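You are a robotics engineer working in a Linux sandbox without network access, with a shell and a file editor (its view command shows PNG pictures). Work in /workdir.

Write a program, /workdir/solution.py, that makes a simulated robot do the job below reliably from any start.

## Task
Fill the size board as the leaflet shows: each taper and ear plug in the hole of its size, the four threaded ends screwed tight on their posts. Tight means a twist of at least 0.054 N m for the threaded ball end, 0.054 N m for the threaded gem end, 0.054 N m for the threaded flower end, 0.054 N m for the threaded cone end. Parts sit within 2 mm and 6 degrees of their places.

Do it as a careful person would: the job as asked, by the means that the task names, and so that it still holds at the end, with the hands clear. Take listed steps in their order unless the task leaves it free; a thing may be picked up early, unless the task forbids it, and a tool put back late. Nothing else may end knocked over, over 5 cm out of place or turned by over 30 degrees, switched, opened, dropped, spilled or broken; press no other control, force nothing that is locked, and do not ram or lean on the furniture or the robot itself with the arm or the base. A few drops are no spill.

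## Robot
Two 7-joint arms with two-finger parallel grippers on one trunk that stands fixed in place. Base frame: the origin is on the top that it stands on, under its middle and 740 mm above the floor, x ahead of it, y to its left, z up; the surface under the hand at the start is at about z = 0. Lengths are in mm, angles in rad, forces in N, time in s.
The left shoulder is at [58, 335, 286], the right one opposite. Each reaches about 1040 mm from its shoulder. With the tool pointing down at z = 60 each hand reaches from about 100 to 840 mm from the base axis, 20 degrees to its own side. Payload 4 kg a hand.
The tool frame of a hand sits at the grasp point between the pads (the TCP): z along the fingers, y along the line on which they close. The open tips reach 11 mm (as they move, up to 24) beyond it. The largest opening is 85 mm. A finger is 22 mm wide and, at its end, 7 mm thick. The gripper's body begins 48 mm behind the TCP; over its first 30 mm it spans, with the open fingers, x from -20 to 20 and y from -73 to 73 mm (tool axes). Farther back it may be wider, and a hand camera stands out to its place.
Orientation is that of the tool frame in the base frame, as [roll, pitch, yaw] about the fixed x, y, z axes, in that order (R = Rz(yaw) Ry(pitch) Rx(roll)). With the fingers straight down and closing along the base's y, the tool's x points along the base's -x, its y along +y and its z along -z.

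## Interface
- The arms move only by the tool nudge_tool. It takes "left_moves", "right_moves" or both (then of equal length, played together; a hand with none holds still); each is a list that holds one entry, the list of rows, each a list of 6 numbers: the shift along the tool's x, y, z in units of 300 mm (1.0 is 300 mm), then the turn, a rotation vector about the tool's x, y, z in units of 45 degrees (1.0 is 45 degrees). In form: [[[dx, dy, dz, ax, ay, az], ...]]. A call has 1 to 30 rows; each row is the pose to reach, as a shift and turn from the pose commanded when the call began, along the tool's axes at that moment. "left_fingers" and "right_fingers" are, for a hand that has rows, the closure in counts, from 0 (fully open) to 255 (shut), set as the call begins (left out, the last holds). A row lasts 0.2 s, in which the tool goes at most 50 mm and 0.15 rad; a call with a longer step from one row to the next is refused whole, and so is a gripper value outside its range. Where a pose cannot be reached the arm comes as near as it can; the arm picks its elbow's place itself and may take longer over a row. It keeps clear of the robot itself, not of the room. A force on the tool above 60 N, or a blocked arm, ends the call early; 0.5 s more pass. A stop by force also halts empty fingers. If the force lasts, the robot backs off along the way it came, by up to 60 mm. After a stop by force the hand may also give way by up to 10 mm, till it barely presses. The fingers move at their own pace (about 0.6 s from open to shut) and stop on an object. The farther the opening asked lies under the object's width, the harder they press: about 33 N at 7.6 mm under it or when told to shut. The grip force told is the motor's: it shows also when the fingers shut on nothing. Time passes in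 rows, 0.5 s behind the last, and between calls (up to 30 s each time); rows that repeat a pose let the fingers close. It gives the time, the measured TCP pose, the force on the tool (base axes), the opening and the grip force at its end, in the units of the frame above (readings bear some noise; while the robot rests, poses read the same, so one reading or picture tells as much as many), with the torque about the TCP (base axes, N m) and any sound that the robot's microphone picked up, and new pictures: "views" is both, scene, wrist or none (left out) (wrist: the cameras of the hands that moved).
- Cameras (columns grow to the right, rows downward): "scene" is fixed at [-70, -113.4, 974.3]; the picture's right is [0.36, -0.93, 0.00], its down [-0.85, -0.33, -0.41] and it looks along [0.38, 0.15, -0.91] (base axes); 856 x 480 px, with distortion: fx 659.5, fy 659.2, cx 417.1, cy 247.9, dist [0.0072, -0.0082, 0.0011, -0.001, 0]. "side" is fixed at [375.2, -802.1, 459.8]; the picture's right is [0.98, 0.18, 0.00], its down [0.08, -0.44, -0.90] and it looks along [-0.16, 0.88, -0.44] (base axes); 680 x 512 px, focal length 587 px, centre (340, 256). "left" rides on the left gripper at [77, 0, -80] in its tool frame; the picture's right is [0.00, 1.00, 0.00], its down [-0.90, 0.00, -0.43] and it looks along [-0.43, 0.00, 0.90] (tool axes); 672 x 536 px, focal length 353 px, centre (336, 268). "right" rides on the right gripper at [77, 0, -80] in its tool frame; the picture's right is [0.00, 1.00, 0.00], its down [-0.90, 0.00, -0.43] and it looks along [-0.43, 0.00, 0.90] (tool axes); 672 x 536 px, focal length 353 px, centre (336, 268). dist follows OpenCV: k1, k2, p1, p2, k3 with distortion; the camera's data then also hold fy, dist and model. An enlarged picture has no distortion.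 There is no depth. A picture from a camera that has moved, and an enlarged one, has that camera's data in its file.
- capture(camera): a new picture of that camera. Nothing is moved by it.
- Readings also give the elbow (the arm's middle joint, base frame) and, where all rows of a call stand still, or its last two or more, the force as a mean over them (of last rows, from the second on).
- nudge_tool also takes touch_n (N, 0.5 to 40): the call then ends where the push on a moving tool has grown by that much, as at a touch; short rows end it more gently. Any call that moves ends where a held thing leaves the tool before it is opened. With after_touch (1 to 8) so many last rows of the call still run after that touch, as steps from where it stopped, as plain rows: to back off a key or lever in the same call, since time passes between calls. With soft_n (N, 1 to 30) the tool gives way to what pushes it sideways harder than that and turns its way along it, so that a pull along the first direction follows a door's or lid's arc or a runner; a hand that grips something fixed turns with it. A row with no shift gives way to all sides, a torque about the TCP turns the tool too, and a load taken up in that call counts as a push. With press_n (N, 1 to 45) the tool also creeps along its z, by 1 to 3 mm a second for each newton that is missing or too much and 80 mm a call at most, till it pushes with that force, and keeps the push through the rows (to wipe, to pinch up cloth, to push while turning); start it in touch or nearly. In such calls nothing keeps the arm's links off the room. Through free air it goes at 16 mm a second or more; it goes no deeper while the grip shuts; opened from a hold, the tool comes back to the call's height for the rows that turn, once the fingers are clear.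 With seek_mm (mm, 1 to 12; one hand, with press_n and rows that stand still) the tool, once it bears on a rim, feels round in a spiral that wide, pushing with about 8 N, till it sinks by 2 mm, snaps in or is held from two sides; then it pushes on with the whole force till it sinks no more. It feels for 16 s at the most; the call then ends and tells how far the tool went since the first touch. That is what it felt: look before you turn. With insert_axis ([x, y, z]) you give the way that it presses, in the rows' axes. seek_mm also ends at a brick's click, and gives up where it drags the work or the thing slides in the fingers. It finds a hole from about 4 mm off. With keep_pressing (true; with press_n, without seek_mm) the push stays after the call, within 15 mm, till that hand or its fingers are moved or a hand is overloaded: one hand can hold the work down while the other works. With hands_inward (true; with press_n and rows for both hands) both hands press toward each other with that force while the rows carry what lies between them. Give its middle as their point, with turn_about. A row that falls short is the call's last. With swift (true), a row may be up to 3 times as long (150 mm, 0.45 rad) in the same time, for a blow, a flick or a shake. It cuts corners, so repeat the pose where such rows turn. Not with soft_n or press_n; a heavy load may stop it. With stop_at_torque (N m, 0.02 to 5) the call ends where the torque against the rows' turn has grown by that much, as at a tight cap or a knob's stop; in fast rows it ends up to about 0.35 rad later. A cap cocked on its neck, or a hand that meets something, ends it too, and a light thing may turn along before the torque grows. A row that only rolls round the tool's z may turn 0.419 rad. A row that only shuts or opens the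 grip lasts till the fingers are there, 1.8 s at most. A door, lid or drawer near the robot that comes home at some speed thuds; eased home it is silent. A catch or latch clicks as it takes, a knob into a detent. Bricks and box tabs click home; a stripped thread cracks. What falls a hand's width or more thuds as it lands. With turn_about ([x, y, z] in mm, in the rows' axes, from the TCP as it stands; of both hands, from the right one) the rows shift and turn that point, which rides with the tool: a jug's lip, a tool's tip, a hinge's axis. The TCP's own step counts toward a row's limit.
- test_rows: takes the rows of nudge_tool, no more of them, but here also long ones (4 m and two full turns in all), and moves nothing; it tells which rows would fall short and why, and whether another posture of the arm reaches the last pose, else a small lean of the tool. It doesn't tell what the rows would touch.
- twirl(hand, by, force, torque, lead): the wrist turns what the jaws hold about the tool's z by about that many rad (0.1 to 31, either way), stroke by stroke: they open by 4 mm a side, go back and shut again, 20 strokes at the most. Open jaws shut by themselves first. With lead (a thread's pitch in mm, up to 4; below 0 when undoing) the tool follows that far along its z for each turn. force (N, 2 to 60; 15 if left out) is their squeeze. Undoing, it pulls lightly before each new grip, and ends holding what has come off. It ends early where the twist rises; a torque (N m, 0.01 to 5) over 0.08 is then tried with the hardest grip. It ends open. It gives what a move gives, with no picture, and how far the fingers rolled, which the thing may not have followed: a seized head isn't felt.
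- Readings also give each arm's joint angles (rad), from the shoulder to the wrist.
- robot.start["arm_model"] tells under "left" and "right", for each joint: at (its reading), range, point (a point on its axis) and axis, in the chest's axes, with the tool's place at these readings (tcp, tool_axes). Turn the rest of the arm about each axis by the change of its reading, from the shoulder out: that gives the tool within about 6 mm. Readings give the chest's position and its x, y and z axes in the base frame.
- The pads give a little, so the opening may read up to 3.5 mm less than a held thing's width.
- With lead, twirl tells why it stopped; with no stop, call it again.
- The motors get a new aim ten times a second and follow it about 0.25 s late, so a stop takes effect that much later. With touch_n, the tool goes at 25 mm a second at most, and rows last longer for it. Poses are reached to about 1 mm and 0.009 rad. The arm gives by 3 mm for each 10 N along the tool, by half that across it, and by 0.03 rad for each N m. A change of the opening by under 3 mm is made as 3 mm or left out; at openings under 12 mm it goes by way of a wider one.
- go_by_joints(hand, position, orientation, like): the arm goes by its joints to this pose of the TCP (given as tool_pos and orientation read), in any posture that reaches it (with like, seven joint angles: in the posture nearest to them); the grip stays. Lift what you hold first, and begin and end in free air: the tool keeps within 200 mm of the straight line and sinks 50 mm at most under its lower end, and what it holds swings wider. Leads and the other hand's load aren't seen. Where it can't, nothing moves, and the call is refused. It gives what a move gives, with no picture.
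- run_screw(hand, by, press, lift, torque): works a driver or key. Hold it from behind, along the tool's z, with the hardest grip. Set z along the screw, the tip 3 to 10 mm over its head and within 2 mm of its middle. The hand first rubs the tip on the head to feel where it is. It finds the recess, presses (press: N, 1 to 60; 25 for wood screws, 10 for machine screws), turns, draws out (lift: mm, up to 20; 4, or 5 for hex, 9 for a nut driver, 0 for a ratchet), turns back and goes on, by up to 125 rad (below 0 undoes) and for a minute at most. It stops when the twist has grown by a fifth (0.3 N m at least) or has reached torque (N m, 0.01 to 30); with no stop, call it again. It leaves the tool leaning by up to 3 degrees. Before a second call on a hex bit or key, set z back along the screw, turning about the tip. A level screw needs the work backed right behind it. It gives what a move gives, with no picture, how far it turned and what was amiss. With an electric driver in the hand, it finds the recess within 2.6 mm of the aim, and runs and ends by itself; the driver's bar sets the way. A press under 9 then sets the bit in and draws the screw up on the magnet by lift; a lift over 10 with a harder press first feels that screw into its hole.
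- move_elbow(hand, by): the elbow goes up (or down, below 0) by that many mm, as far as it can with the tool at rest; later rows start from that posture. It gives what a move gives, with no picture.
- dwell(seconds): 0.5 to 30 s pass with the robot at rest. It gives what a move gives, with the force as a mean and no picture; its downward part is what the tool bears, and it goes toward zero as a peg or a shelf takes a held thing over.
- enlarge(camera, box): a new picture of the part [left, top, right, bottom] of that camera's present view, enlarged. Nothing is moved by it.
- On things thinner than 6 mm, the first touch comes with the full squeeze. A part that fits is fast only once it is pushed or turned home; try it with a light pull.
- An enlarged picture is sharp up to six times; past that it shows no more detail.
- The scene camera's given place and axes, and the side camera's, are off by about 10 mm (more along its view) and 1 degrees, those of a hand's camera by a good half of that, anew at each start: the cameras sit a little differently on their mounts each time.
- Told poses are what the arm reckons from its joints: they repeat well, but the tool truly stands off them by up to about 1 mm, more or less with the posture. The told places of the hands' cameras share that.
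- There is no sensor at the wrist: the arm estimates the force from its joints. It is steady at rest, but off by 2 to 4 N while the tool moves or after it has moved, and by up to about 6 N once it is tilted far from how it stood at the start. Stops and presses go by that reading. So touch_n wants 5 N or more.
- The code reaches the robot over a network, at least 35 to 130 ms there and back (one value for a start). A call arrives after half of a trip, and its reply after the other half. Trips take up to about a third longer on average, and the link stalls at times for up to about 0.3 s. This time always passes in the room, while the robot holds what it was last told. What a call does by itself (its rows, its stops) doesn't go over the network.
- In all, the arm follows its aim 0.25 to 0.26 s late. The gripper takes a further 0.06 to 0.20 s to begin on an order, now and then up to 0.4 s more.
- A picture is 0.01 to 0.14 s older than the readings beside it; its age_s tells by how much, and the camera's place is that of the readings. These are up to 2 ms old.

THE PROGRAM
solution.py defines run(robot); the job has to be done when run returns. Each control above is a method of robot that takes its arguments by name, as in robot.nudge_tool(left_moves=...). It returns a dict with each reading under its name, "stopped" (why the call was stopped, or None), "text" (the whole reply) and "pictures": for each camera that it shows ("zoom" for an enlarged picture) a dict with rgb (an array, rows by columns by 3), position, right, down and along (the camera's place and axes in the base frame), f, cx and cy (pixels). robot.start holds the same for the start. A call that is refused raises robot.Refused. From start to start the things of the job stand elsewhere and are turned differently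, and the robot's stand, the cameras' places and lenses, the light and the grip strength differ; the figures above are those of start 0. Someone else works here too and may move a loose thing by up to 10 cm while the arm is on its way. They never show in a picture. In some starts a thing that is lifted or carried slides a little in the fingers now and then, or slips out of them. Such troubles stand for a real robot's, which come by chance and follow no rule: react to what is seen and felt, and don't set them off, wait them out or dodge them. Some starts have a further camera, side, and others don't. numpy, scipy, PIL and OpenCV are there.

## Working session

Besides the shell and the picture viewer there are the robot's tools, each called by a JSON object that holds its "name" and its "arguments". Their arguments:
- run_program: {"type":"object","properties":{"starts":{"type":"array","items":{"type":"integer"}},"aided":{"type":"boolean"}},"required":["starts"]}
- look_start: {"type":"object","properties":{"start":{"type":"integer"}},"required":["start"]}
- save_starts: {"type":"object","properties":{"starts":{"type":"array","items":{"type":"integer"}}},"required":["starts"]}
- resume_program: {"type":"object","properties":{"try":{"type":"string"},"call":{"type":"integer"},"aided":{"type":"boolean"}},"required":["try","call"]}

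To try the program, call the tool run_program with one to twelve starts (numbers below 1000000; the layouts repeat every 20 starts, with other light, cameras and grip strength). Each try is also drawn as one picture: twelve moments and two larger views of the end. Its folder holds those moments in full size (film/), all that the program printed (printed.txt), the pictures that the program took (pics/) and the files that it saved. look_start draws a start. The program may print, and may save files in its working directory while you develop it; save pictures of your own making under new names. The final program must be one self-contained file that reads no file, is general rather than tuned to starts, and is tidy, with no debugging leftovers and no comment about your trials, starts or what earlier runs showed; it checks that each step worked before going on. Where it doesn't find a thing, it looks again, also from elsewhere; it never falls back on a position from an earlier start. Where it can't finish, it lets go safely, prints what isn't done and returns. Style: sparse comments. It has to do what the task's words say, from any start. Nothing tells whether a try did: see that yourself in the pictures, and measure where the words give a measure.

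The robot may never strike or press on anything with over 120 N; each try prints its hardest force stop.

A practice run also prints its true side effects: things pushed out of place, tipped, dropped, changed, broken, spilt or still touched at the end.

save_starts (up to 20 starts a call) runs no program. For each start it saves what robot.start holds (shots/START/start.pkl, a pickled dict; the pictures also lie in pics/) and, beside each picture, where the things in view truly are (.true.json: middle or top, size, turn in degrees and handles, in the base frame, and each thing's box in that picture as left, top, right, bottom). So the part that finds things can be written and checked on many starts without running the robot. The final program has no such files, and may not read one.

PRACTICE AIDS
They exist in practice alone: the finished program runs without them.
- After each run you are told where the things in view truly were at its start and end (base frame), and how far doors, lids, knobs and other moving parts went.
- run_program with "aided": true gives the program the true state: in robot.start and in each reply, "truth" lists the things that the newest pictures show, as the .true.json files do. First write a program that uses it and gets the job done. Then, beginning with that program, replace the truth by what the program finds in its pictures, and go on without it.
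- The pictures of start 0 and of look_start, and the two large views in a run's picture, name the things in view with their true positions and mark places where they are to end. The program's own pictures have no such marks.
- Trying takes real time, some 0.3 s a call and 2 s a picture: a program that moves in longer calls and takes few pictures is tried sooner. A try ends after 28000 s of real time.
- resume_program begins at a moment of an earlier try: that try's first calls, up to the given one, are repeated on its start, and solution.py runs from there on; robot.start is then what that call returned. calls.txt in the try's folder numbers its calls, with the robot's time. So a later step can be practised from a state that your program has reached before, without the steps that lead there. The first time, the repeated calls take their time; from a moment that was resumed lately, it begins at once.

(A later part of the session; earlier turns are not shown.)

```bash
cd /workdir && cat src/30_parts.py src/70_plan.py src/80_scout.py
```

```text
# ---------------------------------------------------------------- the board and its parts

BOARD_HALF_WIDTH = 112.0
BOARD_STEPS = [(-75, 75, 14), (-30, 75, 20), (26, 75, 28)]  # from x, to x, top; x runs from the posts to the tapers
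HOLE_FLOOR, POST_TOP, STUD_TOP, POST_RADIUS = 14.0, 26.0, 32.0, 6.0
RACK = (47, 70, 16)  # half sides, top
SUNK = {16: 4, 20: HOLE_FLOOR, 28: HOLE_FLOOR}  # the levels that have holes, with the holes' floors
PAD = (80, 80, 9)
LEAFLET = (210, 193, 265)  # half width, depth, height


Colour = namedtuple("Colour", "hue spread saturation")  # degrees; the saturation from which it counts
BLACK = Colour(None, None, None)


class Part:
    """A round part. Its frame lies in the middle of its foot, z along its axis.

    pieces: convex profiles from the foot up, as (height, radius); painted: which of them have the part's colour.
    waist: the heights between which the pads can bear on it. rests: the tilts at which it can rest, in degrees.
    seat: where its foot belongs, in the board's frame; rim: the height at which it meets its hole or stud.
    tips: how far above the foot the fingertips hold it upright. ragged: how far its head departs from a circle.
    """

    def __init__(self, name, family, colour, pieces, waist, rests, seat, rim, tips, painted=(0, 1), ragged=0.0):
        self.name, self.family, self.colour, self.painted = name, family, colour, painted
        self.pieces, self.ragged = [np.array(piece, float) for piece in pieces], ragged
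        self.waist, self.rests, self.tips = waist, np.array(rests) * DEG, tips
        self.seat, self.rim = np.array(seat, float), rim
        self.profile = np.vstack(self.pieces)
        self.height, self.radius = self.profile.max(0)
        self.clouds = [(circle(48) * piece[:, 1, None, None] + EZ * piece[:, :1, None]).reshape(-1, 3)
                       for piece in self.pieces]
        self.cloud, self.middle = np.vstack(self.clouds), self.height / 2 * EZ
        self.pose, self.floor, self.done, self.failures = None, 0.0, False, []

    @property
    def centre(self):
        return self.pose.apply(self.middle)

    @property
    def tilt(self):
        return angle_between(self.pose.axis, EZ)

    @property
    def lies(self):
        return 25 * DEG < self.tilt < 170 * DEG

    @property
    def sunk(self):
        """How deep it stands in a hole."""
        return max(self.floor - self.pose.p[2], 0)

    def sag(self, tilt):
        """How far the lowest point lies under the middle of the foot at this tilt."""
        tilt = np.asarray(tilt)[..., None]
        return (self.profile[:, 1] * np.abs(np.sin(tilt)) - self.profile[:, 0] * np.cos(tilt)).max(-1)

    def resting(self, place, tilt, heading):
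        """The pose with the middle over place, lying on the level of place."""
        frame = turn(EZ, heading) @ turn(EY, tilt)
        return Pose(place - (frame @ self.middle) * [1, 1, 0] + self.sag(tilt) * EZ, frame)

    def solids(self, pose):
        return [cylinder(*pose.apply(np.outer(piece[[0, -1], 0], EZ)), piece[:, 1].max()) for piece in self.pieces]

    def spheres(self):
        heights = np.linspace(self.radius / 2, self.height - self.radius / 2, int(self.height / 8) + 2)
        return np.c_[np.outer(heights, EZ), np.full(len(heights), self.radius + 1)]


def make_taper(size, height, colour, y):
    r = size / 2 - 0.1
    pieces = [[(0, r - 1), (1, r), (height / 2, r)],
              [(height / 2, r), (height - 1.5, 0.165 * size), (height, 0.08 * size)]]
    return Part(f"{size} mm taper", "taper", colour, pieces, (8, height / 2), [0, 90], (51, y, HOLE_FLOOR), 28, 21)


def make_plug(size, colour, y):
    r = size / 2 - 0.1
    pieces = [[(0, r - 1), (1, r), (14.8, r)],
              [(14.8, r), (17.3, r + 1.1), (17.9, r + 1.1), (19.2, 0.75 * r), (20, 0.3 * r)]]
    return Part(f"{size} mm ear plug", "plug", colour, pieces, (17.3, 17.9), [0, 86, 180], (4, y, HOLE_FLOOR), 20, 10)


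def make_end(name, colour, head, waist, rests, y, **looks):
    pieces = [[(0, 6.6), (0.5, 7.05), (head[0][0][0], 7.05)], *head]
    return Part(f"threaded {name} end", "end", colour, pieces, waist, rests, (-55, y, POST_TOP), STUD_TOP, 2, **looks)


def leaflet_parts():
    """The parts in the leaflet's order, with the colours that it gives them."""
    sizes, rows = (12, 14, 16, 18, 20), (84, 42, 0, -42, -84)
    tapers = [Colour(42, 9, 0.66), Colour(346, 22, 0.52), Colour(277, 24, 0.5), Colour(215, 15, 0.55), Colour(164, 17, 0.55)]
    plugs = [Colour(5, 13, 0.55), Colour(23, 9, 0.66), Colour(140, 20, 0.38), Colour(42, 9, 0.6), Colour(225, 17, 0.42)]
    ball = [[(14.5 + 7.5 * np.sin(a), 7.5 * np.cos(a)) for a in np.linspace(-47, 85, 9) * DEG]]
    gem = [[(8.7, 7.7), (11.8, 7.7), (16, 4.8)]]
    flower = [[(8, 8.6), (12, 8.6)], [(12, 3.0), (13, 2.7), (13.9, 1.6), (14.3, 0.3)]]
    cone = [[(9, 6.7), (21.7, 1.2)]]
    return ([make_taper(*a) for a in zip(sizes, (65, 68.3, 71.5, 74.8, 78), tapers, rows)]
            + [make_plug(*a) for a in zip(sizes, plugs, rows)]
            + [make_end("ball", Colour(39, 9, 0.52), ball, (14, 15), [0, 88], 75),
               make_end("gem", Colour(269, 20, 0.28), gem, (8.7, 11.8), [0, 86, 125, 180], 25, painted=[1], ragged=0.3),
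               make_end("flower", Colour(340, 20, 0.25), flower, (8.5, 11.5), [0, 74, 162], -25, painted=[1], ragged=1.6),
               make_end("cone", BLACK, cone, (0.5, 9), [0, 89, 114], -75)])
# ---------------------------------------------------------------- choosing a grasp and where to put the part

YAWS = turn(EZ, np.arange(0, 360, 15) * DEG)
HOVER = 100.0
GOALS = {"board": 0, "standing": 10, "lying": 20, "aside": 28}  # how a part is put down, and the price of that

# hold: the tool in the part's frame; pitch: the part's tilt when it is put down; back: the length of the approach;
# width: the part's between the fingers.
Grasp = namedtuple("Grasp", "price goal hold pitch back width")
Move = namedtuple("Move", "cost arm q pose")
Plan = namedtuple("Plan", "cost grasp opening pick put")


def release_width(grasp):
    return min(grasp.width + (9 if grasp.goal == "board" else 18), WIDEST)


def hold_pose(part, angle, tips):
    """The tool, turned from the part's axis by angle about its y, with the middle of the fingertips at tips."""
    frame = turn(EY, angle) @ DOWN
    return Pose(tips - tip_reach(2 * part.radius) * frame[..., 2], frame)


def pad_depth(points, width):
    """How far inside the pads' outline points of the tool frame lie."""
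    behind = tip_reach(width) - points[..., 2]
    return np.min([PAD_HALF_WIDTH - np.abs(points[..., 0]), behind, 25 - behind], 0)


def grip_price(depth):
    return np.where(depth > 1.8, 0.8 * np.maximum(4.5 - depth, 0) - 0.02 * depth, np.inf)


def slope_price(slope):
    return np.where(slope < 56 * DEG, 0.01 * slope / DEG + 0.06 * np.maximum(slope / DEG - 35, 0), np.inf)


def square_grasps(part):
    """Ways to hold the part in the plane of its axis, each with what it can be put down as."""
    pitch, sunk = (part.tilt, 0) if part.tilt > 25 * DEG else (0, part.sunk)
    low, high = part.waist if part.tilt < 140 * DEG else (1, part.pieces[0][-1, 0] - 3)
    angle, x, z = (a.ravel() for a in np.meshgrid(np.arange(-55, 56, 5) * DEG - pitch, np.arange(-12, 13, 1.5),
                                                  np.arange(low - 16, high + 10)))
    angle, x, z = np.r_[0, angle], np.r_[0, x], np.r_[max(part.tips, sunk + 1.5), z]
    holds, width = hold_pose(part, angle, np.c_[x, 0 * x, z]), 2 * part.radius
    depth = pad_depth(holds.inverse().apply(np.outer(np.linspace(low, high, 9), EZ)), width).max(1)
    inside = tip_reach(width) - holds.inverse().apply(part.cloud[::24])[..., 2].min(1)
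    corners = holds.apply([[side * PAD_HALF_WIDTH, 0, tip_reach(width)] for side in (1, -1)])

    def strain(pitch, sunk=0):
        gap = (corners @ turn(EY, pitch)[2]).min(-1) + part.sag(pitch) - sunk
        return np.where(gap > 0.4, 0.8 * np.maximum(1.5 - gap, 0), np.inf) + slope_price(np.arccos(np.cos(angle + pitch)))

    grip = np.where(inside < 62, grip_price(depth), np.inf) + strain(pitch, sunk)
    spacing = max(part.height / 9, 3.5) if pitch else 6
    found = [(0, "board", 0, 0)] * bool(pitch == 0 and depth[0] > 1.8)
    safe = min(0.63 * np.arctan(part.profile[0, 1] / (0.48 * part.height)), 20 * DEG)
    leans = np.linspace(-safe, safe, 7)  # let go at such a lean, it drops on to its foot
    for goal, puts, extras in (("standing", leans, 0.05 * np.abs(leans) / DEG),
                               ("lying", part.rests[1] * np.array([1, -1]), [0, 0])):
        prices = np.array([grip + strain(put) + extra for put, extra in zip(puts, extras)])
        price, kept = prices.min(0), {}
        for k in np.argsort(price)[:np.isfinite(price).sum()]:
            others = kept.setdefault(angle[k], [])
            if len(others) < (5 if pitch else 3) and all(norm(holds.p[k] - p) > spacing for p in others):
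                others.append(holds.p[k])
                found.append((price[k], goal, k, puts[prices[:, k].argmin()]))
    return [Grasp(price, goal, holds.pick(k), put, inside[k] + 25, width) for price, goal, k, put in found]


def rough_grasps(part):
    """Ways to take a lying part by its ends, askew or wherever there is room, only to get it out of a tight spot."""
    lying, is_long = part.resting(np.zeros(3), part.tilt, 0), part.family == "taper"
    aims = [(yaw, 0.5) for yaw in ([90] if is_long or not part.lies else range(0, 180, 15))]
    aims += [(0, share) for share in np.arange(0.05, 0.9, 0.1) if is_long]
    for (yaw, share), slope, offset in itertools.product(aims, (0, 20, -20, 40, -40), (0, 4, -4, 8, -8)):
        frame, point = turn(EZ, yaw * DEG) @ turn(EY, slope * DEG) @ DOWN, share * part.height * EZ
        across = lying.apply(part.cloud) @ frame[:, 1]
        tips = lying.apply(point) + frame @ [offset, across.min() + np.ptp(across) / 2, 5]
        lowest = 1.5 + PAD_HALF_WIDTH * abs(np.sin(slope * DEG))
        tips += frame[:, 2] * max(lowest - tips[2], 0) / frame[2, 2]
        width = 2 * np.interp(max(point[2] - 15, 1), *part.profile.T) if is_long and yaw == 0 else np.ptp(across)
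        hold = lying.inverse() @ Pose(tips - tip_reach(width) * frame[:, 2], frame)
        price = grip_price(pad_depth(hold.inverse().apply(point), width)) + slope_price(abs(slope) * DEG)
        if np.isfinite(price):
            price += 2 * abs(np.sin(2 * yaw * DEG)) + 4 * abs(share - 0.4)
            yield Grasp(float(price), "aside", hold, part.tilt, 50, width)


def grasps(part):
    """All ways to take the part, cheapest first; a kind that has failed on it is dearer."""
    found = square_grasps(part) + (list(rough_grasps(part)) if part.tilt > 25 * DEG else [])
    failed = [goal for goal, _ in part.failures]
    return sorted((g._replace(price=g.price + GOALS[g.goal] + 4 * failed.count(g.goal)) for g in found),
                  key=lambda g: g.price)


def way_gap(arm, poses, shifts, spheres, solids, floor):
    """The hand's least gap to what stands above the floor, in these poses moved by shifts; below 0 if it hits the floor."""
    centres = poses.apply(spheres[:, :3])
    higher = [s for s in solids if s.pose.p[2] + np.abs(s.pose.R[2]) @ s.half > floor + 1]
    way = Pose(poses.p + np.array([np.broadcast_to(shift, poses.p.shape) for shift in shifts]), poses.R)
    gap = arm.hand_gap(way, higher, spheres, 15).min(0)
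    return np.where((centres[..., 2] - spheres[:, 3]).min(-1) > floor - 0.3, gap, -1.0)


def gap_price(gap):
    return np.where(gap > 0.3, 0.25 * np.maximum(6 - gap, 0) + 0.05 * (15 - gap), np.inf)


def sight_gap(eyes, target, solids):
    """How clear of the solids the lines of sight to a target run, up to 15 mm."""
    lines = target + np.linspace(0.15, 1, 14)[:, None] * (eyes - target)[:, None]
    return clearance(solids, lines, 0, 15).min(1)


def cheapest(arm, poses, price, solids, then=()):
    """The best move to one of these poses, from which the arm can go on to the poses in then."""
    order = np.argsort(price)[:90]
    q, cost = arm.postures(poses.pick(order), solids, arm.q, [later.pick(order) for later in then])
    best = np.argmin(cost + price[order])
    return Move(cost[best] + price[order[best]], arm, q[best], poses.pick(order[best]))


class Planner:
    """Plans the next transfer of a part: to its seat if it can be, else to a free spot from which it is easier."""

    def __init__(self, room, arms, part):
        self.room, self.arms, self.part = room, arms, part
        self.solids = {arm: room.solids(part) + arm.own_solids(arm.other.home.q) for arm in arms}
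        upright = Grasp(0, "board", hold_pose(part, 0, part.tips * EZ), 0, 0, 2 * part.radius)
        self.finishers = [arm for arm in arms if np.isfinite(self.to_board(arm, upright).cost)]
        self.spots, self.spot_prices = self.free_spots(arms[0].pose.p if part.pose is None else part.centre)

    def to_board(self, arm, grasp):
        part, board = self.part, self.room.board
        poses = board @ Pose(np.tile(part.seat, (len(YAWS), 1)), YAWS) @ grasp.hold
        shifts, spheres = np.outer([0, 8, 20, 40, 70], EZ), hand_spheres(release_width(grasp))
        price = gap_price(way_gap(arm, poses, shifts, spheres, self.solids[arm], part.seat[2]))
        price += 0.1 * (15 - sight_gap(arm.eyes(poses) + 20 * EZ, board.apply(part.seat + 15 * EZ), self.room.part_solids(part)))
        if part.colour == BLACK:
            price += 1.5 * (1 + YAWS[:, 0, 0])  # seen against the table, not against the board's black front
        return cheapest(arm, poses.shifted((HOVER - part.seat[2]) * EZ), price, self.solids[arm], [poses])

    def free_spots(self, near):
        """The best places on the bare table from which the part could go on to the board, with their prices."""
        room, arms = self.room, self.finishers or self.arms
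        x, y = (a.ravel() for a in np.meshgrid(np.arange(130, 520, 30.0), np.arange(-480, 480, 30.0)))
        spots, solids = np.c_[x, y, 0 * x], self.solids[arms[0]][1:] + [arms[0].chain.column]
        gap, headroom = clearance(solids, spots + 3 * EZ, 0, 110), clearance(solids, spots + 200 * EZ, 0, 240)
        awkward = np.min([np.abs(norm(spots[:, :2] - arm.chain.shoulder[:2]) - 460) for arm in arms], 0)
        price = ((110 - gap) / 30 + (240 - headroom) / 50 + np.maximum(awkward - 100, 0) / 25
                 + np.maximum(room.right + 200 - y, 0) / 50 + np.abs(norm(spots - near) - 100) / 300)
        price[(gap < 40) | (awkward > 190) | ~room.wood[map_cell(spots.T)]] = np.inf
        best = np.argsort(price)[:50]
        return spots[best], price[best]

    def wrist_price(self, arm, wrists):
        """What speaks against the wrist having to be at these places."""
        stretch = np.abs(norm(wrists[:, :2] - arm.chain.shoulder[:2]) - 470)
        return stretch / 200 + np.maximum(stretch - 120, 0) / 30 + (130 - clearance(self.solids[arm], wrists, 0, 130)) / 30

    def to_table(self, arm, grasp):
        spots, price = (np.repeat(a, len(YAWS[::2]), 0) for a in (self.spots, self.spot_prices))
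        frames = np.resize(YAWS[::2], (len(spots), 3, 3)) @ turn(EY, grasp.pitch)
        poses = Pose(spots + self.part.sag(grasp.pitch) * EZ, frames) @ grasp.hold
        price = price + self.wrist_price(arm, poses.p - 300 * poses.axis)
        if grasp.goal != "standing":  # to stand it up, a hand has to lean over its head
            wrists = spots + 200 * (frames[..., 2] * [1, 1, 0] + 1.1 * EZ)
            price += np.min([self.wrist_price(next_arm, wrists) for next_arm in self.finishers or self.arms], 0)
        best = np.argsort(price)[:120]
        poses, away = poses.pick(best), -grasp.back * poses.axis[best]
        gap = way_gap(arm, poses, [0, away / 2, away, 30 * EZ], hand_spheres(release_width(grasp)), self.solids[arm], 0)
        return cheapest(arm, poses.shifted(30 * EZ), price[best] + gap_price(gap), self.solids[arm], [poses, poses.shifted(away)])

    def put(self, arm, grasp):
        return self.to_board(arm, grasp) if grasp.goal == "board" else self.to_table(arm, grasp)

    def picks(self, grasp, opening):
        """The best moves to where the approach to this grasp begins, for each arm and side of the camera."""
        part = self.part
        heading = np.arctan2(part.pose.axis[1], part.pose.axis[0])
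        frames = turn(EZ, heading) @ turn(EY, part.tilt) @ (YAWS[:1] if part.lies else YAWS)
        for flip in (0, np.pi) if part.lies or grasp.goal != "board" else (0,):
            held = grasp._replace(hold=grasp.hold @ flat_pose(0, 0, flip))
            poses = Pose(np.tile(part.pose.p, (len(frames), 1)), frames) @ held.hold
            away = -grasp.back * poses.axis
            shifts = [away * share for share in (0, 0.12, 0.3, 0.6, 1)] + [(part.sunk + 10) * EZ]
            tried = sum(6 * np.exp(-norm((poses.R - frame).reshape(-1, 9)) / 0.8) for _, frame in part.failures)
            for arm in self.finishers if grasp.goal == "board" else self.arms:
                price = gap_price(way_gap(arm, poses, shifts, hand_spheres(opening), self.solids[arm], part.floor))
                if np.isfinite(price).any():
                    starts = poses.shifted(away)
                    price += tried + 0.5 * np.maximum(10 - sight_gap(arm.eyes(starts), part.centre, self.solids[arm][1:]), 0)
                    pick = cheapest(arm, starts, price, self.solids[arm], [poses])
                    yield Plan(grasp.price + pick.cost + 8 / (opening - grasp.width), held, opening, pick, None)

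    def plan(self):
        plans = []
        for grasp in grasps(self.part):
            bound = min([plan.cost for plan in plans], default=np.inf)
            if grasp.price > bound - 2 - len(plans):
                break
            options = [plan for margin in (14, 7) for plan in self.picks(grasp, min(grasp.width + margin, WIDEST))]
            for plan in sorted((plan for plan in options if plan.cost < bound), key=lambda plan: plan.cost):
                put = self.put(plan.pick.arm, plan.grasp)
                if np.isfinite(put.cost):
                    plans.append(plan._replace(cost=plan.cost + put.cost, put=put))
                    break
        if not plans:
            raise Setback(f"no grasp gets at the {self.part.name}")
        return min(plans, key=lambda plan: plan.cost)
# ---------------------------------------------------------------- looking round

def tool_frames(yaws, pitches, rolls=(0,)):
    yaw, pitch, roll = (a.ravel() * DEG for a in np.meshgrid(yaws, pitches, rolls))
    return turn(EZ, yaw) @ turn(EY, pitch) @ turn(EX, roll) @ DOWN


GAZE_FRAMES = tool_frames(np.arange(0, 360, 22.5), (-35, -20, -5, 10, 25, 40), (0, 25, -25))


def side_of(arm):
    return np.sign(arm.chain.shoulder[1])


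class Scout:
    """Moves the hands through free air and finds things with their cameras."""

    def __init__(self, robot):
        self.rig = Rig(robot)
        self.arms = list(self.rig.arms.values())
        self.room = Room(self.arms)
        self.overviews, self.surveys = [], 0

    def obstacles(self, arm):
        """What an arm has to keep clear of once the other is parked."""
        return self.room.solids() + arm.own_solids(arm.other.home and arm.other.home.q)

    def best_move(self, arm, poses, price, solids=None):
        solids = solids or self.obstacles(arm)
        spheres = np.vstack([hand_spheres(arm.width), arm.load])
        return cheapest(arm, poses, np.where(arm.hand_gap(poses, solids, spheres, 20) < 12, np.inf, price), solids)

    def go(self, move):
        if not np.isfinite(move.cost):
            raise Setback("no arm gets there")
        if move is not move.arm.home:
            self.park(move.arm.other)
        move.arm.travel(move.q, move.pose, self.room.solids())

    def park(self, arm):
        if arm.home and np.abs(arm.q - arm.home.q).max() > 0.3:
            self.go(arm.home)

    def standby(self, arm, sideways, keen, ahead):
        """A high place for the hand, as far out to its side as there is room, up to so many mm."""
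        y, yaw = (a.ravel() for a in np.meshgrid(np.arange(sideways, 150, -30.0), (0, 25 * DEG, -25 * DEG)))
        poses = Pose(side_of(arm) * np.outer(y, EY) + [ahead, 0, 400], turn(EZ, yaw) @ DOWN)
        return self.best_move(arm, poses, keen * (sideways - y) / 30 + 0.4 * np.abs(yaw), self.room.solids() + MAST)

    def gaze(self, arm, target, distance, slant=15, shun=(), bearing=None):
        """The best move that shows the target from this far, if it can be from none of the places in shun."""
        ray = GAZE_FRAMES @ arm.camera.mount.R @ unit(np.array([0, -0.1, 1]))
        eyes = target - distance * ray
        poses = Pose(eyes - GAZE_FRAMES @ arm.camera.mount.p, GAZE_FRAMES)
        price = np.abs(np.arccos(-ray[:, 2]) / DEG - slant) / 25 + np.abs(GAZE_FRAMES[:, 2, 1])
        for eye in shun:
            price += np.maximum(45 - np.arccos(np.clip(ray @ unit(target - eye), -1, 1)) / DEG, 0) / 10
        if bearing is not None:
            price += 2 * (1 + GAZE_FRAMES[:, :, 0] @ turn(EZ, bearing * DEG)[:, 0])
        screens = [s for s in self.obstacles(arm)[1:] + [arm.chain.column] if norm(s.pose.p - target) > 25]
        return self.best_move(arm, poses, price + 0.4 * (15 - sight_gap(eyes, target, screens)))

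    def show(self, target, distance, arms=None, **wishes):
        """Brings a hand camera to look at the target; gives its arm."""
        moves = [self.gaze(arm, target, distance, **wishes) for arm in arms or self.arms]
        for move in sorted(moves, key=lambda m: m.cost - side_of(m.arm) * target[1] / 100):
            with contextlib.suppress(Setback):
                self.go(move)
                return move.arm
        raise Setback("no camera gets a view")

    def find_room(self):
        """Finds the walls, the leaflet and the board from above."""
        for arm in self.arms:
            self.go(self.standby(arm, 250, 0.1, 310 + 20 * len(self.overviews)))
        for arm in self.arms:
            self.overviews.append(arm.look())
            self.overviews[-1].learn_wood()
        self.room.map_walls(self.overviews)
        self.room.map_board(self.overviews[-2:])
        for arm in self.arms:
            arm.home = self.standby(arm, 500, 0.3, 310)

    def calibrate(self, arm):
        """Finds how the camera sits on the hand, from views of the board."""
        views, room = [], self.room
        for distance, slant, bearing in ((400, 10, 180), (250, 30, 0), (250, 30, 90), (250, 30, 180), (250, 30, 270)):
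            self.show(room.board.p, distance, [arm], slant=slant, bearing=bearing)
            views.append(arm.look())
        sights = [BoardSight(view, room.pending(), []) for view in views]
        board, share = fit_board(sights, room.board, 18, [arm.camera])
        print("calibration", round(share, 2), (arm.camera.told.inverse() @ arm.camera.mount).p.round(1), board.p.round(1)) #D
        if share < 0.6:
            arm.camera.mount = arm.camera.told
            room.map_board(views[-1:])
            raise Setback("the views of the board disagree")
        arm.camera.white = np.median(np.vstack([sight.white(board) for sight in sights]), 0)
        room.move_board(board)

    def find_board(self, arm):
        self.show(self.room.board.p, 400, [arm], slant=10)
        view = arm.look()
        self.room.map_board([view])
        self.sight_board(view, 10)

    def sight_board(self, view, slack, hiding=()):
        """Measures the board anew, up to slack mm from where it was. Tells whether it is there."""
        room = self.room
        board, share = fit_board([BoardSight(view, room.pending(), room.part_solids() + list(hiding))], room.board, slack)
        print("  board", round(share, 2), (board.p - room.board.p).round(1)) #D
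        if share < 0.7 or norm(board.p - room.board.p) > 2: dump("board", view, room, slack, hiding) #D
        if share > 0.6:
            room.move_board(board)
        return share > 0.6

    def survey(self):
        """Looks over the table and takes stock of the loose parts; each time from other sides, later also farther."""
        room, views, first = self.room, [], self.surveys == 0
        room.ground = TALLEST
        rows = np.arange(min(room.left - 130, 420 if first else 600), -620 if first else max(room.right, -900), -180)
        for i, y in enumerate(rows):
            for j, x in list(enumerate((140, 380) if first else (30, 240, 450)))[::(-1) ** i]:
                target = np.array([x, y, 0.0])
                target[0] += 50 * (clearance(MAST + [arm.chain.column for arm in self.arms], target) < 30)
                bearing = 90 + 180 * (i + j) + 70 * self.surveys
                with contextlib.suppress(Setback):
                    views.append(self.show(target, 330, slant=25, bearing=bearing).look(target, 380))
        self.surveys += 1
        room.map_walls(self.overviews + views)
        room.map_trays(views)
        take_stock(views, room.pending(), room)
        room.ground = 0

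    def inspect(self, part):
        """Measures how a loose part rests, from two sides. Tells whether it is there."""
        centre, views = part.centre, []
        shun = [centre + 100 * (EZ + s * part.pose.axis) for s in (1, -1)] if abs(part.pose.axis[2]) < 0.7 else []
        for _ in range(2):
            arm = self.show(centre, 220, slant=38, shun=shun + [view.eye.p for view in views])
            views.append(arm.look(centre, part.height + 80))
        others = [p for p in self.room.parts if p is not part and p.pose is not None]
        for score, pose, floor in find_part(views, part, self.room, centre):
            if score > CREDIBLE and not any(overlap(part, pose, p, p.pose) for p in others):
                print("  seen", round(score, 2), pose.apply(part.middle).round(1), round(angle_between(pose.axis, EZ) / DEG), floor) #D
                part.pose, part.floor = pose, floor
                return True
        return False
```

```bash
cd /workdir && cat src/40_view.py src/50_board.py src/55_room.py
```

```text
# ---------------------------------------------------------------- pictures

class Camera:
    """A hand camera: where it sits on the tool, and how it shows wood and white."""

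    def __init__(self, picture, tool):
        axes = np.stack([picture["right"], picture["down"], picture["along"]], 1)
        self.told = tool.inverse() @ Pose(np.array(picture["position"]), Rotation.from_matrix(axes).as_matrix())
        self.mount = self.told
        self.f, self.centre = picture["f"], np.array([picture["cx"], picture["cy"]])
        self.wood = self.white = None

    def box_around(self, point, field):
        """The part of the picture that spans so many mm at a point of the tool frame."""
        x, y, z = self.mount.inverse().apply(point)
        half = np.clip(field / 2 * self.f / z, self.centre[1] / 6, self.centre[1]) * self.centre / self.centre[1]
        middle = np.clip(self.centre + self.f * np.array([x, y]) / z, half, 2 * self.centre - half)
        return np.r_[middle - half, middle + half].tolist()


def solid_points(solid):
    steps = np.linspace(-1, 1, 9)
    rim = circle(16) if solid.round else np.array([(x, y, 0) for x in steps for y in steps])
    return solid.pose.apply((rim + steps[:, None, None] * EZ).reshape(-1, 3) * solid.half)


def finger_solids(tool, width):
    y, tip = width / 2, tip_reach(width)
    solids = [box(tool, [-21, -75, -100], [21, 75, -46])]
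    for side in (1, -1):
        solids += [box(tool, [-12, side * (y - 1), tip + 1], [12, side * (y + 9), tip - 38]),
                   box(tool, [-12, side * y, tip - 6], [12, side * (y + 15), tip - 38]),
                   box(tool, [-18, side * (y - 3), tip - 34], [18, side * (y + 38), -50])]
    return solids


def sample(image, pixels):
    """Interpolates an image with channels at pixels of any shape."""
    where = [pixels[..., 1], pixels[..., 0]]
    return np.stack([map_coordinates(image[..., c], where, order=1, mode="nearest") for c in range(image.shape[2])], -1)


class View:
    """A picture of a hand camera, with the state of the robot when it was taken."""

    def __init__(self, arm, picture):
        self.camera, self.tool = arm.camera, arm.pose
        self.rgb = np.ascontiguousarray(picture["rgb"][..., :3], np.uint8)
        self.f, self.centre = picture["f"], np.array([picture["cx"], picture["cy"]]) - 0.5
        self.size = np.array(self.rgb.shape[1::-1])
        self.level = float(np.percentile(self.rgb.max(-1), 70)) / 255
        self.shown = ~self.covered(arm.own_solids() + [arm.chain.column] + finger_solids(self.tool, arm.width))

    @property
    def eye(self):
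        mount = self.camera.mount
        return Pose(self.tool.p + self.tool.R @ mount.p, self.tool.R @ mount.R)

    def project(self, points, eye=None):
        eye = eye or self.eye
        local = (points - eye.p) @ eye.R
        return self.centre + self.f * local[..., :2] / np.maximum(local[..., 2:], 1.0)

    def scale(self, point):
        """Pixels for each mm at a point."""
        return self.f / max(self.eye.inverse().apply(point)[2], 1.0)

    def ray(self, pixel):
        return self.eye.R @ np.r_[(pixel - self.centre) / self.f, 1]

    def on_level(self, pixel, z):
        ray = self.ray(pixel)
        return self.eye.p + ray * (z - self.eye.p[2]) / min(ray[2], -1e-3)

    def within(self, pixels, mask=None):
        inside = np.all((pixels >= 1) & (pixels <= self.size - 2), -1)
        if mask is None:
            return inside
        x, y = np.moveaxis(np.clip(np.rint(pixels), 0, self.size - 1).astype(int), -1, 0)
        return inside & mask[y, x]

    def covered(self, solids):
        mask, to_eye = np.zeros(self.rgb.shape[:2], np.uint8), self.eye.inverse()
        for solid in solids:
            points = solid_points(solid)
            points = points[to_eye.apply(points)[:, 2] > 8]
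            if len(points) > 2:
                cv2.fillConvexPoly(mask, cv2.convexHull(np.clip(self.project(points), -2e4, 2e4).astype(np.int32)), 1)
        return mask > 0

    def clear(self, solids):
        """Where neither the robot nor these solids hide the view."""
        return self.shown & ~self.covered(solids)

    def patch(self, point, field, scale):
        """The square of so many mm round a point, as a view with so many pixels for each mm."""
        view, zoom, side = copy.copy(self), scale / self.scale(point), int(field * scale)
        shift = side / 2 - zoom * self.project(point)
        source = self.rgb if zoom > 0.8 else cv2.GaussianBlur(self.rgb, (0, 0), 0.4 / zoom)
        warp = np.c_[zoom * np.eye(2), shift]
        view.rgb = cv2.warpAffine(source, warp, (side, side), flags=cv2.INTER_CUBIC, borderMode=cv2.BORDER_REPLICATE)
        view.f, view.centre, view.size = zoom * self.f, zoom * self.centre + shift, np.array([side, side])
        view.shown = cv2.warpAffine(self.shown.astype(np.uint8), warp, (side, side)) > 0
        return view

    def likeness(self, colour, sigma=0.8):
        """How much each pixel looks like the colour, from 0 to 1."""
        balanced = (self.smooth(sigma) / (255 * self.camera.white)).astype(np.float32)
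        hue, saturation, value = np.moveaxis(cv2.cvtColor(balanced, cv2.COLOR_RGB2HSV), -1, 0)
        if colour == BLACK:
            return np.clip((0.42 - value / self.level) / 0.17, 0, 1)
        away = np.abs((hue - colour.hue + 180) % 360 - 180) / colour.spread
        return (np.clip(3 * (1.15 - away), 0, 1) * np.clip(0.5 + (saturation - colour.saturation) / 0.16, 0, 1)
                * np.clip(value / self.level / 0.1 - 1, 0, 1))

    def smooth(self, sigma):
        return cv2.GaussianBlur(self.rgb.astype(np.float32), (0, 0), sigma)

    def tint(self):
        """Log red and log blue over green, and log green."""
        logs = np.log(self.smooth(1.2) + 4)
        return logs[..., [0, 2]] - logs[..., 1:2], logs[..., 1]

    def learn_wood(self):
        tint, light = self.tint()
        warm = self.shown & (tint[..., 0] - tint[..., 1] > 0.28) & (light > 4.2)
        self.camera.wood = np.median(tint[warm], 0)

    def surfaces(self):
        """Channels that tell wood, dark and pale surfaces apart."""
        tint, light = self.tint()
        wood = norm((tint - self.camera.wood) / [0.1, 0.13]) < 1
        level = np.median(light[wood]) if wood.any() else np.median(light)
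        dark = light < level - 0.75
        return np.stack([wood & ~dark, dark, ~wood & ~dark], -1).astype(np.float32)


def edge_offsets(image, pixels, normals, reach, rising=False):
    """How far along each normal the strongest edge lies, and its strength; rising asks for dark to bright."""
    span = np.max(reach, initial=1) + 1
    steps = np.linspace(-span, span, int(4 * span) + 1)
    profile = sample(image, pixels[:, None] + steps[:, None] * normals[:, None])
    change = profile[:, 4:] - profile[:, :-4]
    strength = change.mean(-1) if rising else norm(change)
    peak = (strength * (1 - 0.3 * (steps[2:-2] / np.reshape(reach, (-1, 1))) ** 2)).argmax(1)
    best = strength[np.arange(len(peak)), peak]
    near = np.abs(np.arange(strength.shape[1]) - peak[:, None]) <= 4
    weights = np.maximum(strength - 0.6 * best[:, None], 0) * near + 1e-9
    return (weights * steps[2:-2]).sum(1) / weights.sum(1), best
# ---------------------------------------------------------------- measuring the board

def board_edges(eye, empty):
    """Points on the board's edges as seen from eye, each with the way from its dark to its bright side."""
    points, ways = [], []
    for part in empty:
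        is_post = part.family == "end"
        radius, z = (POST_RADIUS, POST_TOP) if is_post else (part.pieces[0][-1, 1] + 0.3, part.rim)
        points.append(np.r_[part.seat[:2], z] + radius * circle(32))
        ways.append(-circle(32) if is_post else circle(32))
    (front, back, base), (step, _, tread), (riser, _, top) = BOARD_STEPS
    w = BOARD_HALF_WIDTH
    across = [(front, base * (eye[0] > front), -EX), (step, tread, EX), (riser, top, EX),
              (back, top if eye[0] < back else base, -EX)]
    lines = [([x, 4 - w, z], [x, w - 4, z], way, 40) for x, z, way in across]
    for s in (1, -1):
        heights = (base, tread, top) if s * eye[1] < w else (0, base, base)
        along = zip((front, step, riser), (step, riser, back), heights, (s * EY, -s * EY, -s * EY))
        lines += [([a + 3, s * w, z], [b - 7, s * w, z], way, 20) for a, b, z, way in along]
    for a, b, way, count in lines:
        points.append(np.linspace(a, b, count))
        ways.append(np.tile(way, (count, 1)))
    return np.vstack(points), np.vstack(ways)


class BoardSight:
    """The board's edges in one view."""

    def __init__(self, view, empty, hiding):
        self.view, self.empty = view, empty
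        self.grey = cv2.GaussianBlur((view.rgb.mean(-1, dtype=np.float32) / 255) ** 2, (0, 0), 0.7)[..., None]
        self.clear = view.clear(hiding)

    def _expected(self, board):
        points, ways = board_edges(board.inverse().apply(self.view.eye.p), self.empty)
        pixels = self.view.project(board.apply(points))
        along = self.view.project(board.apply(points + np.cross(EZ, ways))) - pixels
        normals = unit(along[:, ::-1] * [1, -1])
        normals *= np.sign(((self.view.project(board.apply(points + ways)) - pixels) * normals).sum(1))[:, None]
        return points, pixels, normals

    def best_shift(self, board, reach):
        """The shift in the picture, up to reach mm, that lays the edges best on what is seen."""
        _, pixels, normals = self._expected(board)
        reach = int(reach * self.view.scale(board.p)) + 1
        blurred = cv2.GaussianBlur(self.grey, (0, 0), 1 + reach / 15)
        slope = np.stack([cv2.Sobel(blurred, cv2.CV_32F, *d) * self.clear for d in ((1, 0), (0, 1))], -1)
        slope = np.pad(slope / (norm(slope)[..., None] + 0.05), [(reach, reach), (reach, reach), (0, 0)])
        seen, span = self.view.within(pixels), 2 * reach + 1
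        score = np.zeros((span, span))
        for (x, y), normal in zip(np.rint(pixels[seen]).astype(int), normals[seen]):
            score += slope[y:y + span, x:x + span] @ normal
        return np.array(np.unravel_index(score.argmax(), score.shape))[::-1] - reach

    def measure(self, board, reach, shift=0):
        points, pixels, normals = self._expected(board)
        seen = self.view.within(pixels + shift, self.clear)
        points, pixels, normals = points[seen], (pixels + shift)[seen], normals[seen]
        offsets, strength = edge_offsets(self.grey, pixels, normals, max(reach * self.view.scale(board.p), 2), True)
        found = strength > 0.03 * self.view.level ** 2
        self.count = len(points)
        self.points, self.normals = points[found], normals[found]
        self.pixels = pixels[found] + offsets[found, None] * self.normals

    def white(self, board):
        spots = [(x, y, z) for x, z in ((4, 20), (51, 28)) for y in (-63, -21, 21, 63)]
        colours = sample(self.view.smooth(1.5), self.view.project(board.apply(spots)))
        return colours / colours[:, 1:2]

    def misses(self, board, mount):
        """How far each measured edge lies from the model's, in mm."""
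        pixels = self.view.project(board.apply(self.points), self.view.tool @ mount)
        return ((pixels - self.pixels) * self.normals).sum(1) / self.view.scale(board.p)


def fit_board(sights, board, slack, cameras=()):
    """Refines the board's pose, and the mounts of these cameras. Also gives the share of edges that fit."""
    def unpack(x):
        mounts = {camera: camera.told @ Pose(v[:3], from_rotvec(v[3:] / 300))
                  for camera, v in zip(cameras, x[3:].reshape(-1, 6))}
        return board @ flat_pose(x[0], x[1], x[2] / 100), mounts

    def misses(x):
        pose, mounts = unpack(x)
        parts = [s.misses(pose, mounts.get(s.view.camera, s.view.camera.mount)) for s in sights]
        return np.concatenate(parts + [0.01 * x])

    x, pose = np.zeros(3 + 6 * len(cameras)), board
    for stage, reach in enumerate((3.5, 2.5, 1.5, 1.0) if slack > 5 else (1.5, 1.0)):
        for sight in sights:
            sight.measure(pose, reach, sight.best_shift(pose, slack) if stage == 0 else 0)
        x = least_squares(misses, x, loss="cauchy", f_scale=reach / 3).x
        pose, mounts = unpack(x)
        for camera, mount in mounts.items():
            camera.mount = mount
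    good = np.sum(np.abs(misses(x)[:-len(x)]) < 0.7)
    return pose, good / max(sum(sight.count for sight in sights), 80)
# ---------------------------------------------------------------- the table and what stands on it

CELL = 2.5
MAP_X, MAP_Y = np.arange(-200, 900, CELL), np.arange(-1000, 1000, CELL)
FAR = 3000


def map_cell(point):
    return np.searchsorted(MAP_Y[:-1], point[1]), np.searchsorted(MAP_X[:-1], point[0])


def table_map(views, z, hiding=()):
    """The shares of wood, dark and pale at each place of a level, and whether any view shows wood there."""
    grid = np.stack([*np.meshgrid(MAP_X, MAP_Y), np.full((len(MAP_Y), len(MAP_X)), z)], -1)
    total, wood = np.zeros(grid.shape, np.float32), np.zeros(grid.shape[:2], bool)
    for view in views:
        pixels = view.project(grid).astype(np.float32)
        seen = view.within(pixels, view.clear(hiding))
        surfaces = cv2.remap(view.surfaces(), pixels, None, cv2.INTER_LINEAR) * seen[..., None]
        total += surfaces
        wood |= cv2.blur(surfaces[..., 0], (3, 3)) > 0.7
    return *np.moveaxis(total / np.maximum(total.sum(-1, keepdims=True), 1e-3), -1, 0), wood


def match_pattern(patches, yaws, area):
    """Where in an area a pattern of rectangles (map, range of x, range of |y|) lies best: its pose and score."""
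    i, j, w, h = cv2.boundingRect(area.astype(np.uint8))
    reach = int(max(np.hypot(np.abs(xs).max(), ys[1]) for _, xs, ys in patches) / CELL) + 1
    offsets = np.stack(np.meshgrid(*[np.arange(-reach, reach + 1) * CELL] * 2), -1)
    best = (None, -np.inf)
    for yaw in yaws:
        x, y = np.moveaxis(offsets @ turn(EZ, yaw)[:2, :2], -1, 0)
        scores = []
        for layer, xs, ys in patches:
            kernel = ((x >= xs[0]) & (x <= xs[1]) & (np.abs(y) >= ys[0]) & (np.abs(y) <= ys[1])).astype(np.float32)
            scores.append(cv2.filter2D(layer[j:j + h, i:i + w].astype(np.float32), -1, kernel / kernel.sum()))
        _, top, _, at = cv2.minMaxLoc(0.7 * np.mean(scores, 0) + 0.3 * np.min(scores, 0))
        if top > best[1]:
            best = (flat_pose(MAP_X[i + at[0]], MAP_Y[j + at[1]], yaw), top)
    return best


def match_turned(patches, span, area):
    pose, _ = match_pattern(patches, np.arange(-span, span, 10) * DEG, area)
    return match_pattern(patches, np.arctan2(pose.R[1, 0], pose.R[0, 0]) + np.arange(-5, 6) * DEG, area)


def slab(pose, size, margin=0.0):
    x, y, top = size
    return box(pose, [-x - margin, -y - margin, -10], [x + margin, y + margin, top])


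class Room:
    """What is known of the walls and of the things on the table."""

    def __init__(self, arms):
        links = np.vstack([p + r[:, None] for p, r in (arm.chain.link_spheres(arm.q) for arm in arms)])
        # Until the walls are seen, the arms keep to the space that they span already.
        self.back = max(arm.pose.p[0] for arm in arms) + 190
        self.left = max(links[:, 1].max() + 30, arms[0].chain.shoulder[1] + 130)
        self.ground = min(arm.pose.p[2] for arm in arms) - 30
        self.right = self.leaflet = self.board = self.rack = self.pad = self.wood = self.table = None
        self.parts = leaflet_parts()

    def walls(self):
        return [box(ORIGIN, [-FAR, -FAR, -200], [FAR, FAR, self.ground]),
                box(ORIGIN, [self.back - 5, -FAR, 0], [FAR, FAR, FAR]),
                box(ORIGIN, [-FAR, self.left - 5, 0], [FAR, FAR, FAR]),
                box(ORIGIN, [self.back - 105, -FAR, 225], [FAR, FAR, 420])]  # goods on the wall's hooks

    def leaflet_solids(self):
        if self.leaflet is None:
            return []
        w, depth, height = LEAFLET
        face = self.leaflet @ Pose(-5 * EX, turn(EY, 28 * DEG))
        return [box(face, [0, -w - 8, 0], [90, w + 8, height + 45]),
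                box(self.leaflet, [-5, -w - 8, 0], [depth, w + 8, 8])]

    def board_solids(self):
        if self.board is None:
            return []
        w = BOARD_HALF_WIDTH
        posts = [cylinder(self.board.apply(p.seat * [1, 1, 0]), self.board.apply(p.seat + 6 * EZ), POST_RADIUS)
                 for p in self.parts if p.family == "end" and not p.done]
        return posts + [box(self.board, [a, -w, -10], [b, w, top]) for a, b, top in BOARD_STEPS]

    def tray_solids(self, margin=2.0):
        return [slab(pose, size, margin) for pose, size in ((self.rack, RACK), (self.pad, PAD)) if pose is not None]

    def part_solids(self, but=None):
        return [s for p in self.parts if p is not but and p.pose is not None for s in p.solids(p.pose)]

    def solids(self, but=None):
        return self.walls() + self.leaflet_solids() + self.board_solids() + self.tray_solids() + self.part_solids(but)

    def floor(self, points):
        """The height of what lies under each point: the table, the pad, the rack or the board."""
        height = np.zeros(points.shape[:-1])
        slabs = [(pose, -x, x, y, top) for pose, (x, y, top) in ((self.pad, PAD), (self.rack, RACK)) if pose is not None]
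        for pose, front, back, side, top in slabs + [(self.board, a, b, BOARD_HALF_WIDTH, z) for a, b, z in BOARD_STEPS]:
            x, y, _ = np.moveaxis(pose.inverse().apply(points), -1, 0)
            height = np.where((x > front) & (x < back) & (np.abs(y) < side), top, height)
        return height

    def settle(self, part, place, heading):
        """How a long part lies with its middle over place, maybe across steps; and the lowest floor under it."""
        tilts, along = np.arange(56, 125, 2)[:, None] * DEG, np.linspace(0, part.height, 16) - part.height / 2
        floors = self.floor(place + (along * np.sin(tilts))[..., None] * turn(EZ, heading)[:, 0])
        radii = np.interp(along + part.height / 2, *part.profile.T)
        heights = (floors + radii * np.sin(tilts) - along * np.cos(tilts)).max(1)
        k = np.argmin(heights - 0.15 * part.height * np.cos(tilts[:, 0]))
        frame = turn(EZ, heading) @ turn(EY, tilts[k, 0])
        return Pose(np.r_[place[:2], heights[k]] - frame @ part.middle, frame), floors[k].min()

    def uneven(self, part, pose):
        """Whether there are steps or holes under a part."""
        floors = self.floor(pose.apply(part.cloud[::6]))
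        return np.ptp(floors) > 0 or floors[0] in SUNK

    def doubt(self, part, pose, floor):
        """What speaks against a part resting so: an unusual tilt, or another floor under it."""
        beneath = self.floor(pose.apply(part.middle) + 3 * np.vstack([circle(8), EZ]))
        astray = 0 if part.family == "taper" and pose.axis[2] < 0.7 else np.mean(beneath != floor)
        return 0.15 * astray + 0.04 * (pose.axis[2] < -0.5) + 0.01 * (pose.axis[2] < 0.9)

    def screens(self, part):
        """What could be taken for the part: the parts on the board, and for a black one the board and the holes."""
        screens = [s for p in self.parts if p.done for s in p.solids(p.pose)]
        if part.colour == BLACK:
            screens += self.board_solids() + ([] if self.rack is None else [slab(self.rack, RACK)])
        return screens

    def on_table(self, point):
        return self.table[map_cell(point)]

    def seat(self, part):
        return self.board @ Pose(part.seat, np.eye(3))

    def at_seat(self, part):
        return norm((part.pose.p - self.seat(part).p) / [3, 3, 4]) < 1 and part.pose.axis[2] > 0.98

    def move_board(self, pose):
        self.board = pose
        for part in self.parts:
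            if part.done:
                part.pose = self.seat(part)

    def pending(self):
        return [part for part in self.parts if not part.done]

    def map_walls(self, views):
        """Finds the table's top, the walls at its far and left edges, and the leaflet."""
        _, _, pale, wood = table_map(views, 0)
        _, labels, stats, _ = cv2.connectedComponentsWithStats(cv2.dilate(wood.astype(np.uint8), np.ones((15, 15))))
        wood = wood & (labels == 1 + stats[1:, cv2.CC_STAT_AREA].argmax())
        xs, ys = MAP_X[wood.sum(0) * CELL > 70], MAP_Y[wood.sum(1) * CELL > 100]
        table = ((MAP_X >= xs[0]) & (MAP_X <= xs[-1])) & ((MAP_Y >= ys[0]) & (MAP_Y <= ys[-1]))[:, None]
        w, depth, _ = LEAFLET
        patches = [(pale, (2, 20), (0, w - 3)), (~wood, (20, depth - 20), (0, w - 3)), (wood, (-20, -2), (0, w)),
                   (wood, (0, 60), (w + 3, w + 25)), (~wood, (3, 60), (w - 25, w - 3))]
        leaflet, score = match_turned(patches, 40, table)
        if score < 0.6:
            raise Setback("the leaflet isn't found")
        self.wood, self.table, self.leaflet = wood, table, leaflet
        self.back, self.left, self.right, self.ground = xs[-1], ys[-1], ys[0], min(self.ground, TALLEST)

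    def map_board(self, views):
        (front, back, _), (step, _, z), _ = BOARD_STEPS
        wood, dark, pale, _ = table_map(views, z, self.leaflet_solids())
        w = BOARD_HALF_WIDTH
        patches = [(dark, (front + 3, step - 3), (0, w)), (pale, (step + 3, step + 25), (0, w)),
                   (pale, (step + 25, back - 3), (0, w)), (1 - dark, (front - 25, front - 5), (0, w)),
                   (1 - dark, (front, step), (w + 4, w + 24)), (dark, (front + 3, step - 3), (w - 24, w - 4))]
        board, score = match_turned(patches, 180, self.table)
        if score < 0.6:
            raise Setback("the board isn't found")
        self.move_board(board)

    def map_trays(self, views):
        self.pad = self.rack = None
        for name, (x, y, top), border in (("pad", PAD, 5), ("rack", RACK, 0)):
            _, dark, pale, _ = table_map(views, top, self.leaflet_solids() + self.board_solids() + self.tray_solids())
            grey, x, y = (dark + pale) * self.table, x - border, y - border
            patches = [(grey, (-x, x), (0, y)), (grey, (-x, x), (y - 10, y)), (1 - grey, (-x, x), (y + 1, y + 11)),
                       (grey, (-x, 10 - x), (0, y)), (1 - grey, (-x - 11, -x - 1), (0, y)),
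                       (grey, (x - 10, x), (0, y)), (1 - grey, (x + 1, x + 11), (0, y))]
            pose, score = match_turned(patches, 90, self.table)
            setattr(self, name, pose if score > 0.62 else None)
```

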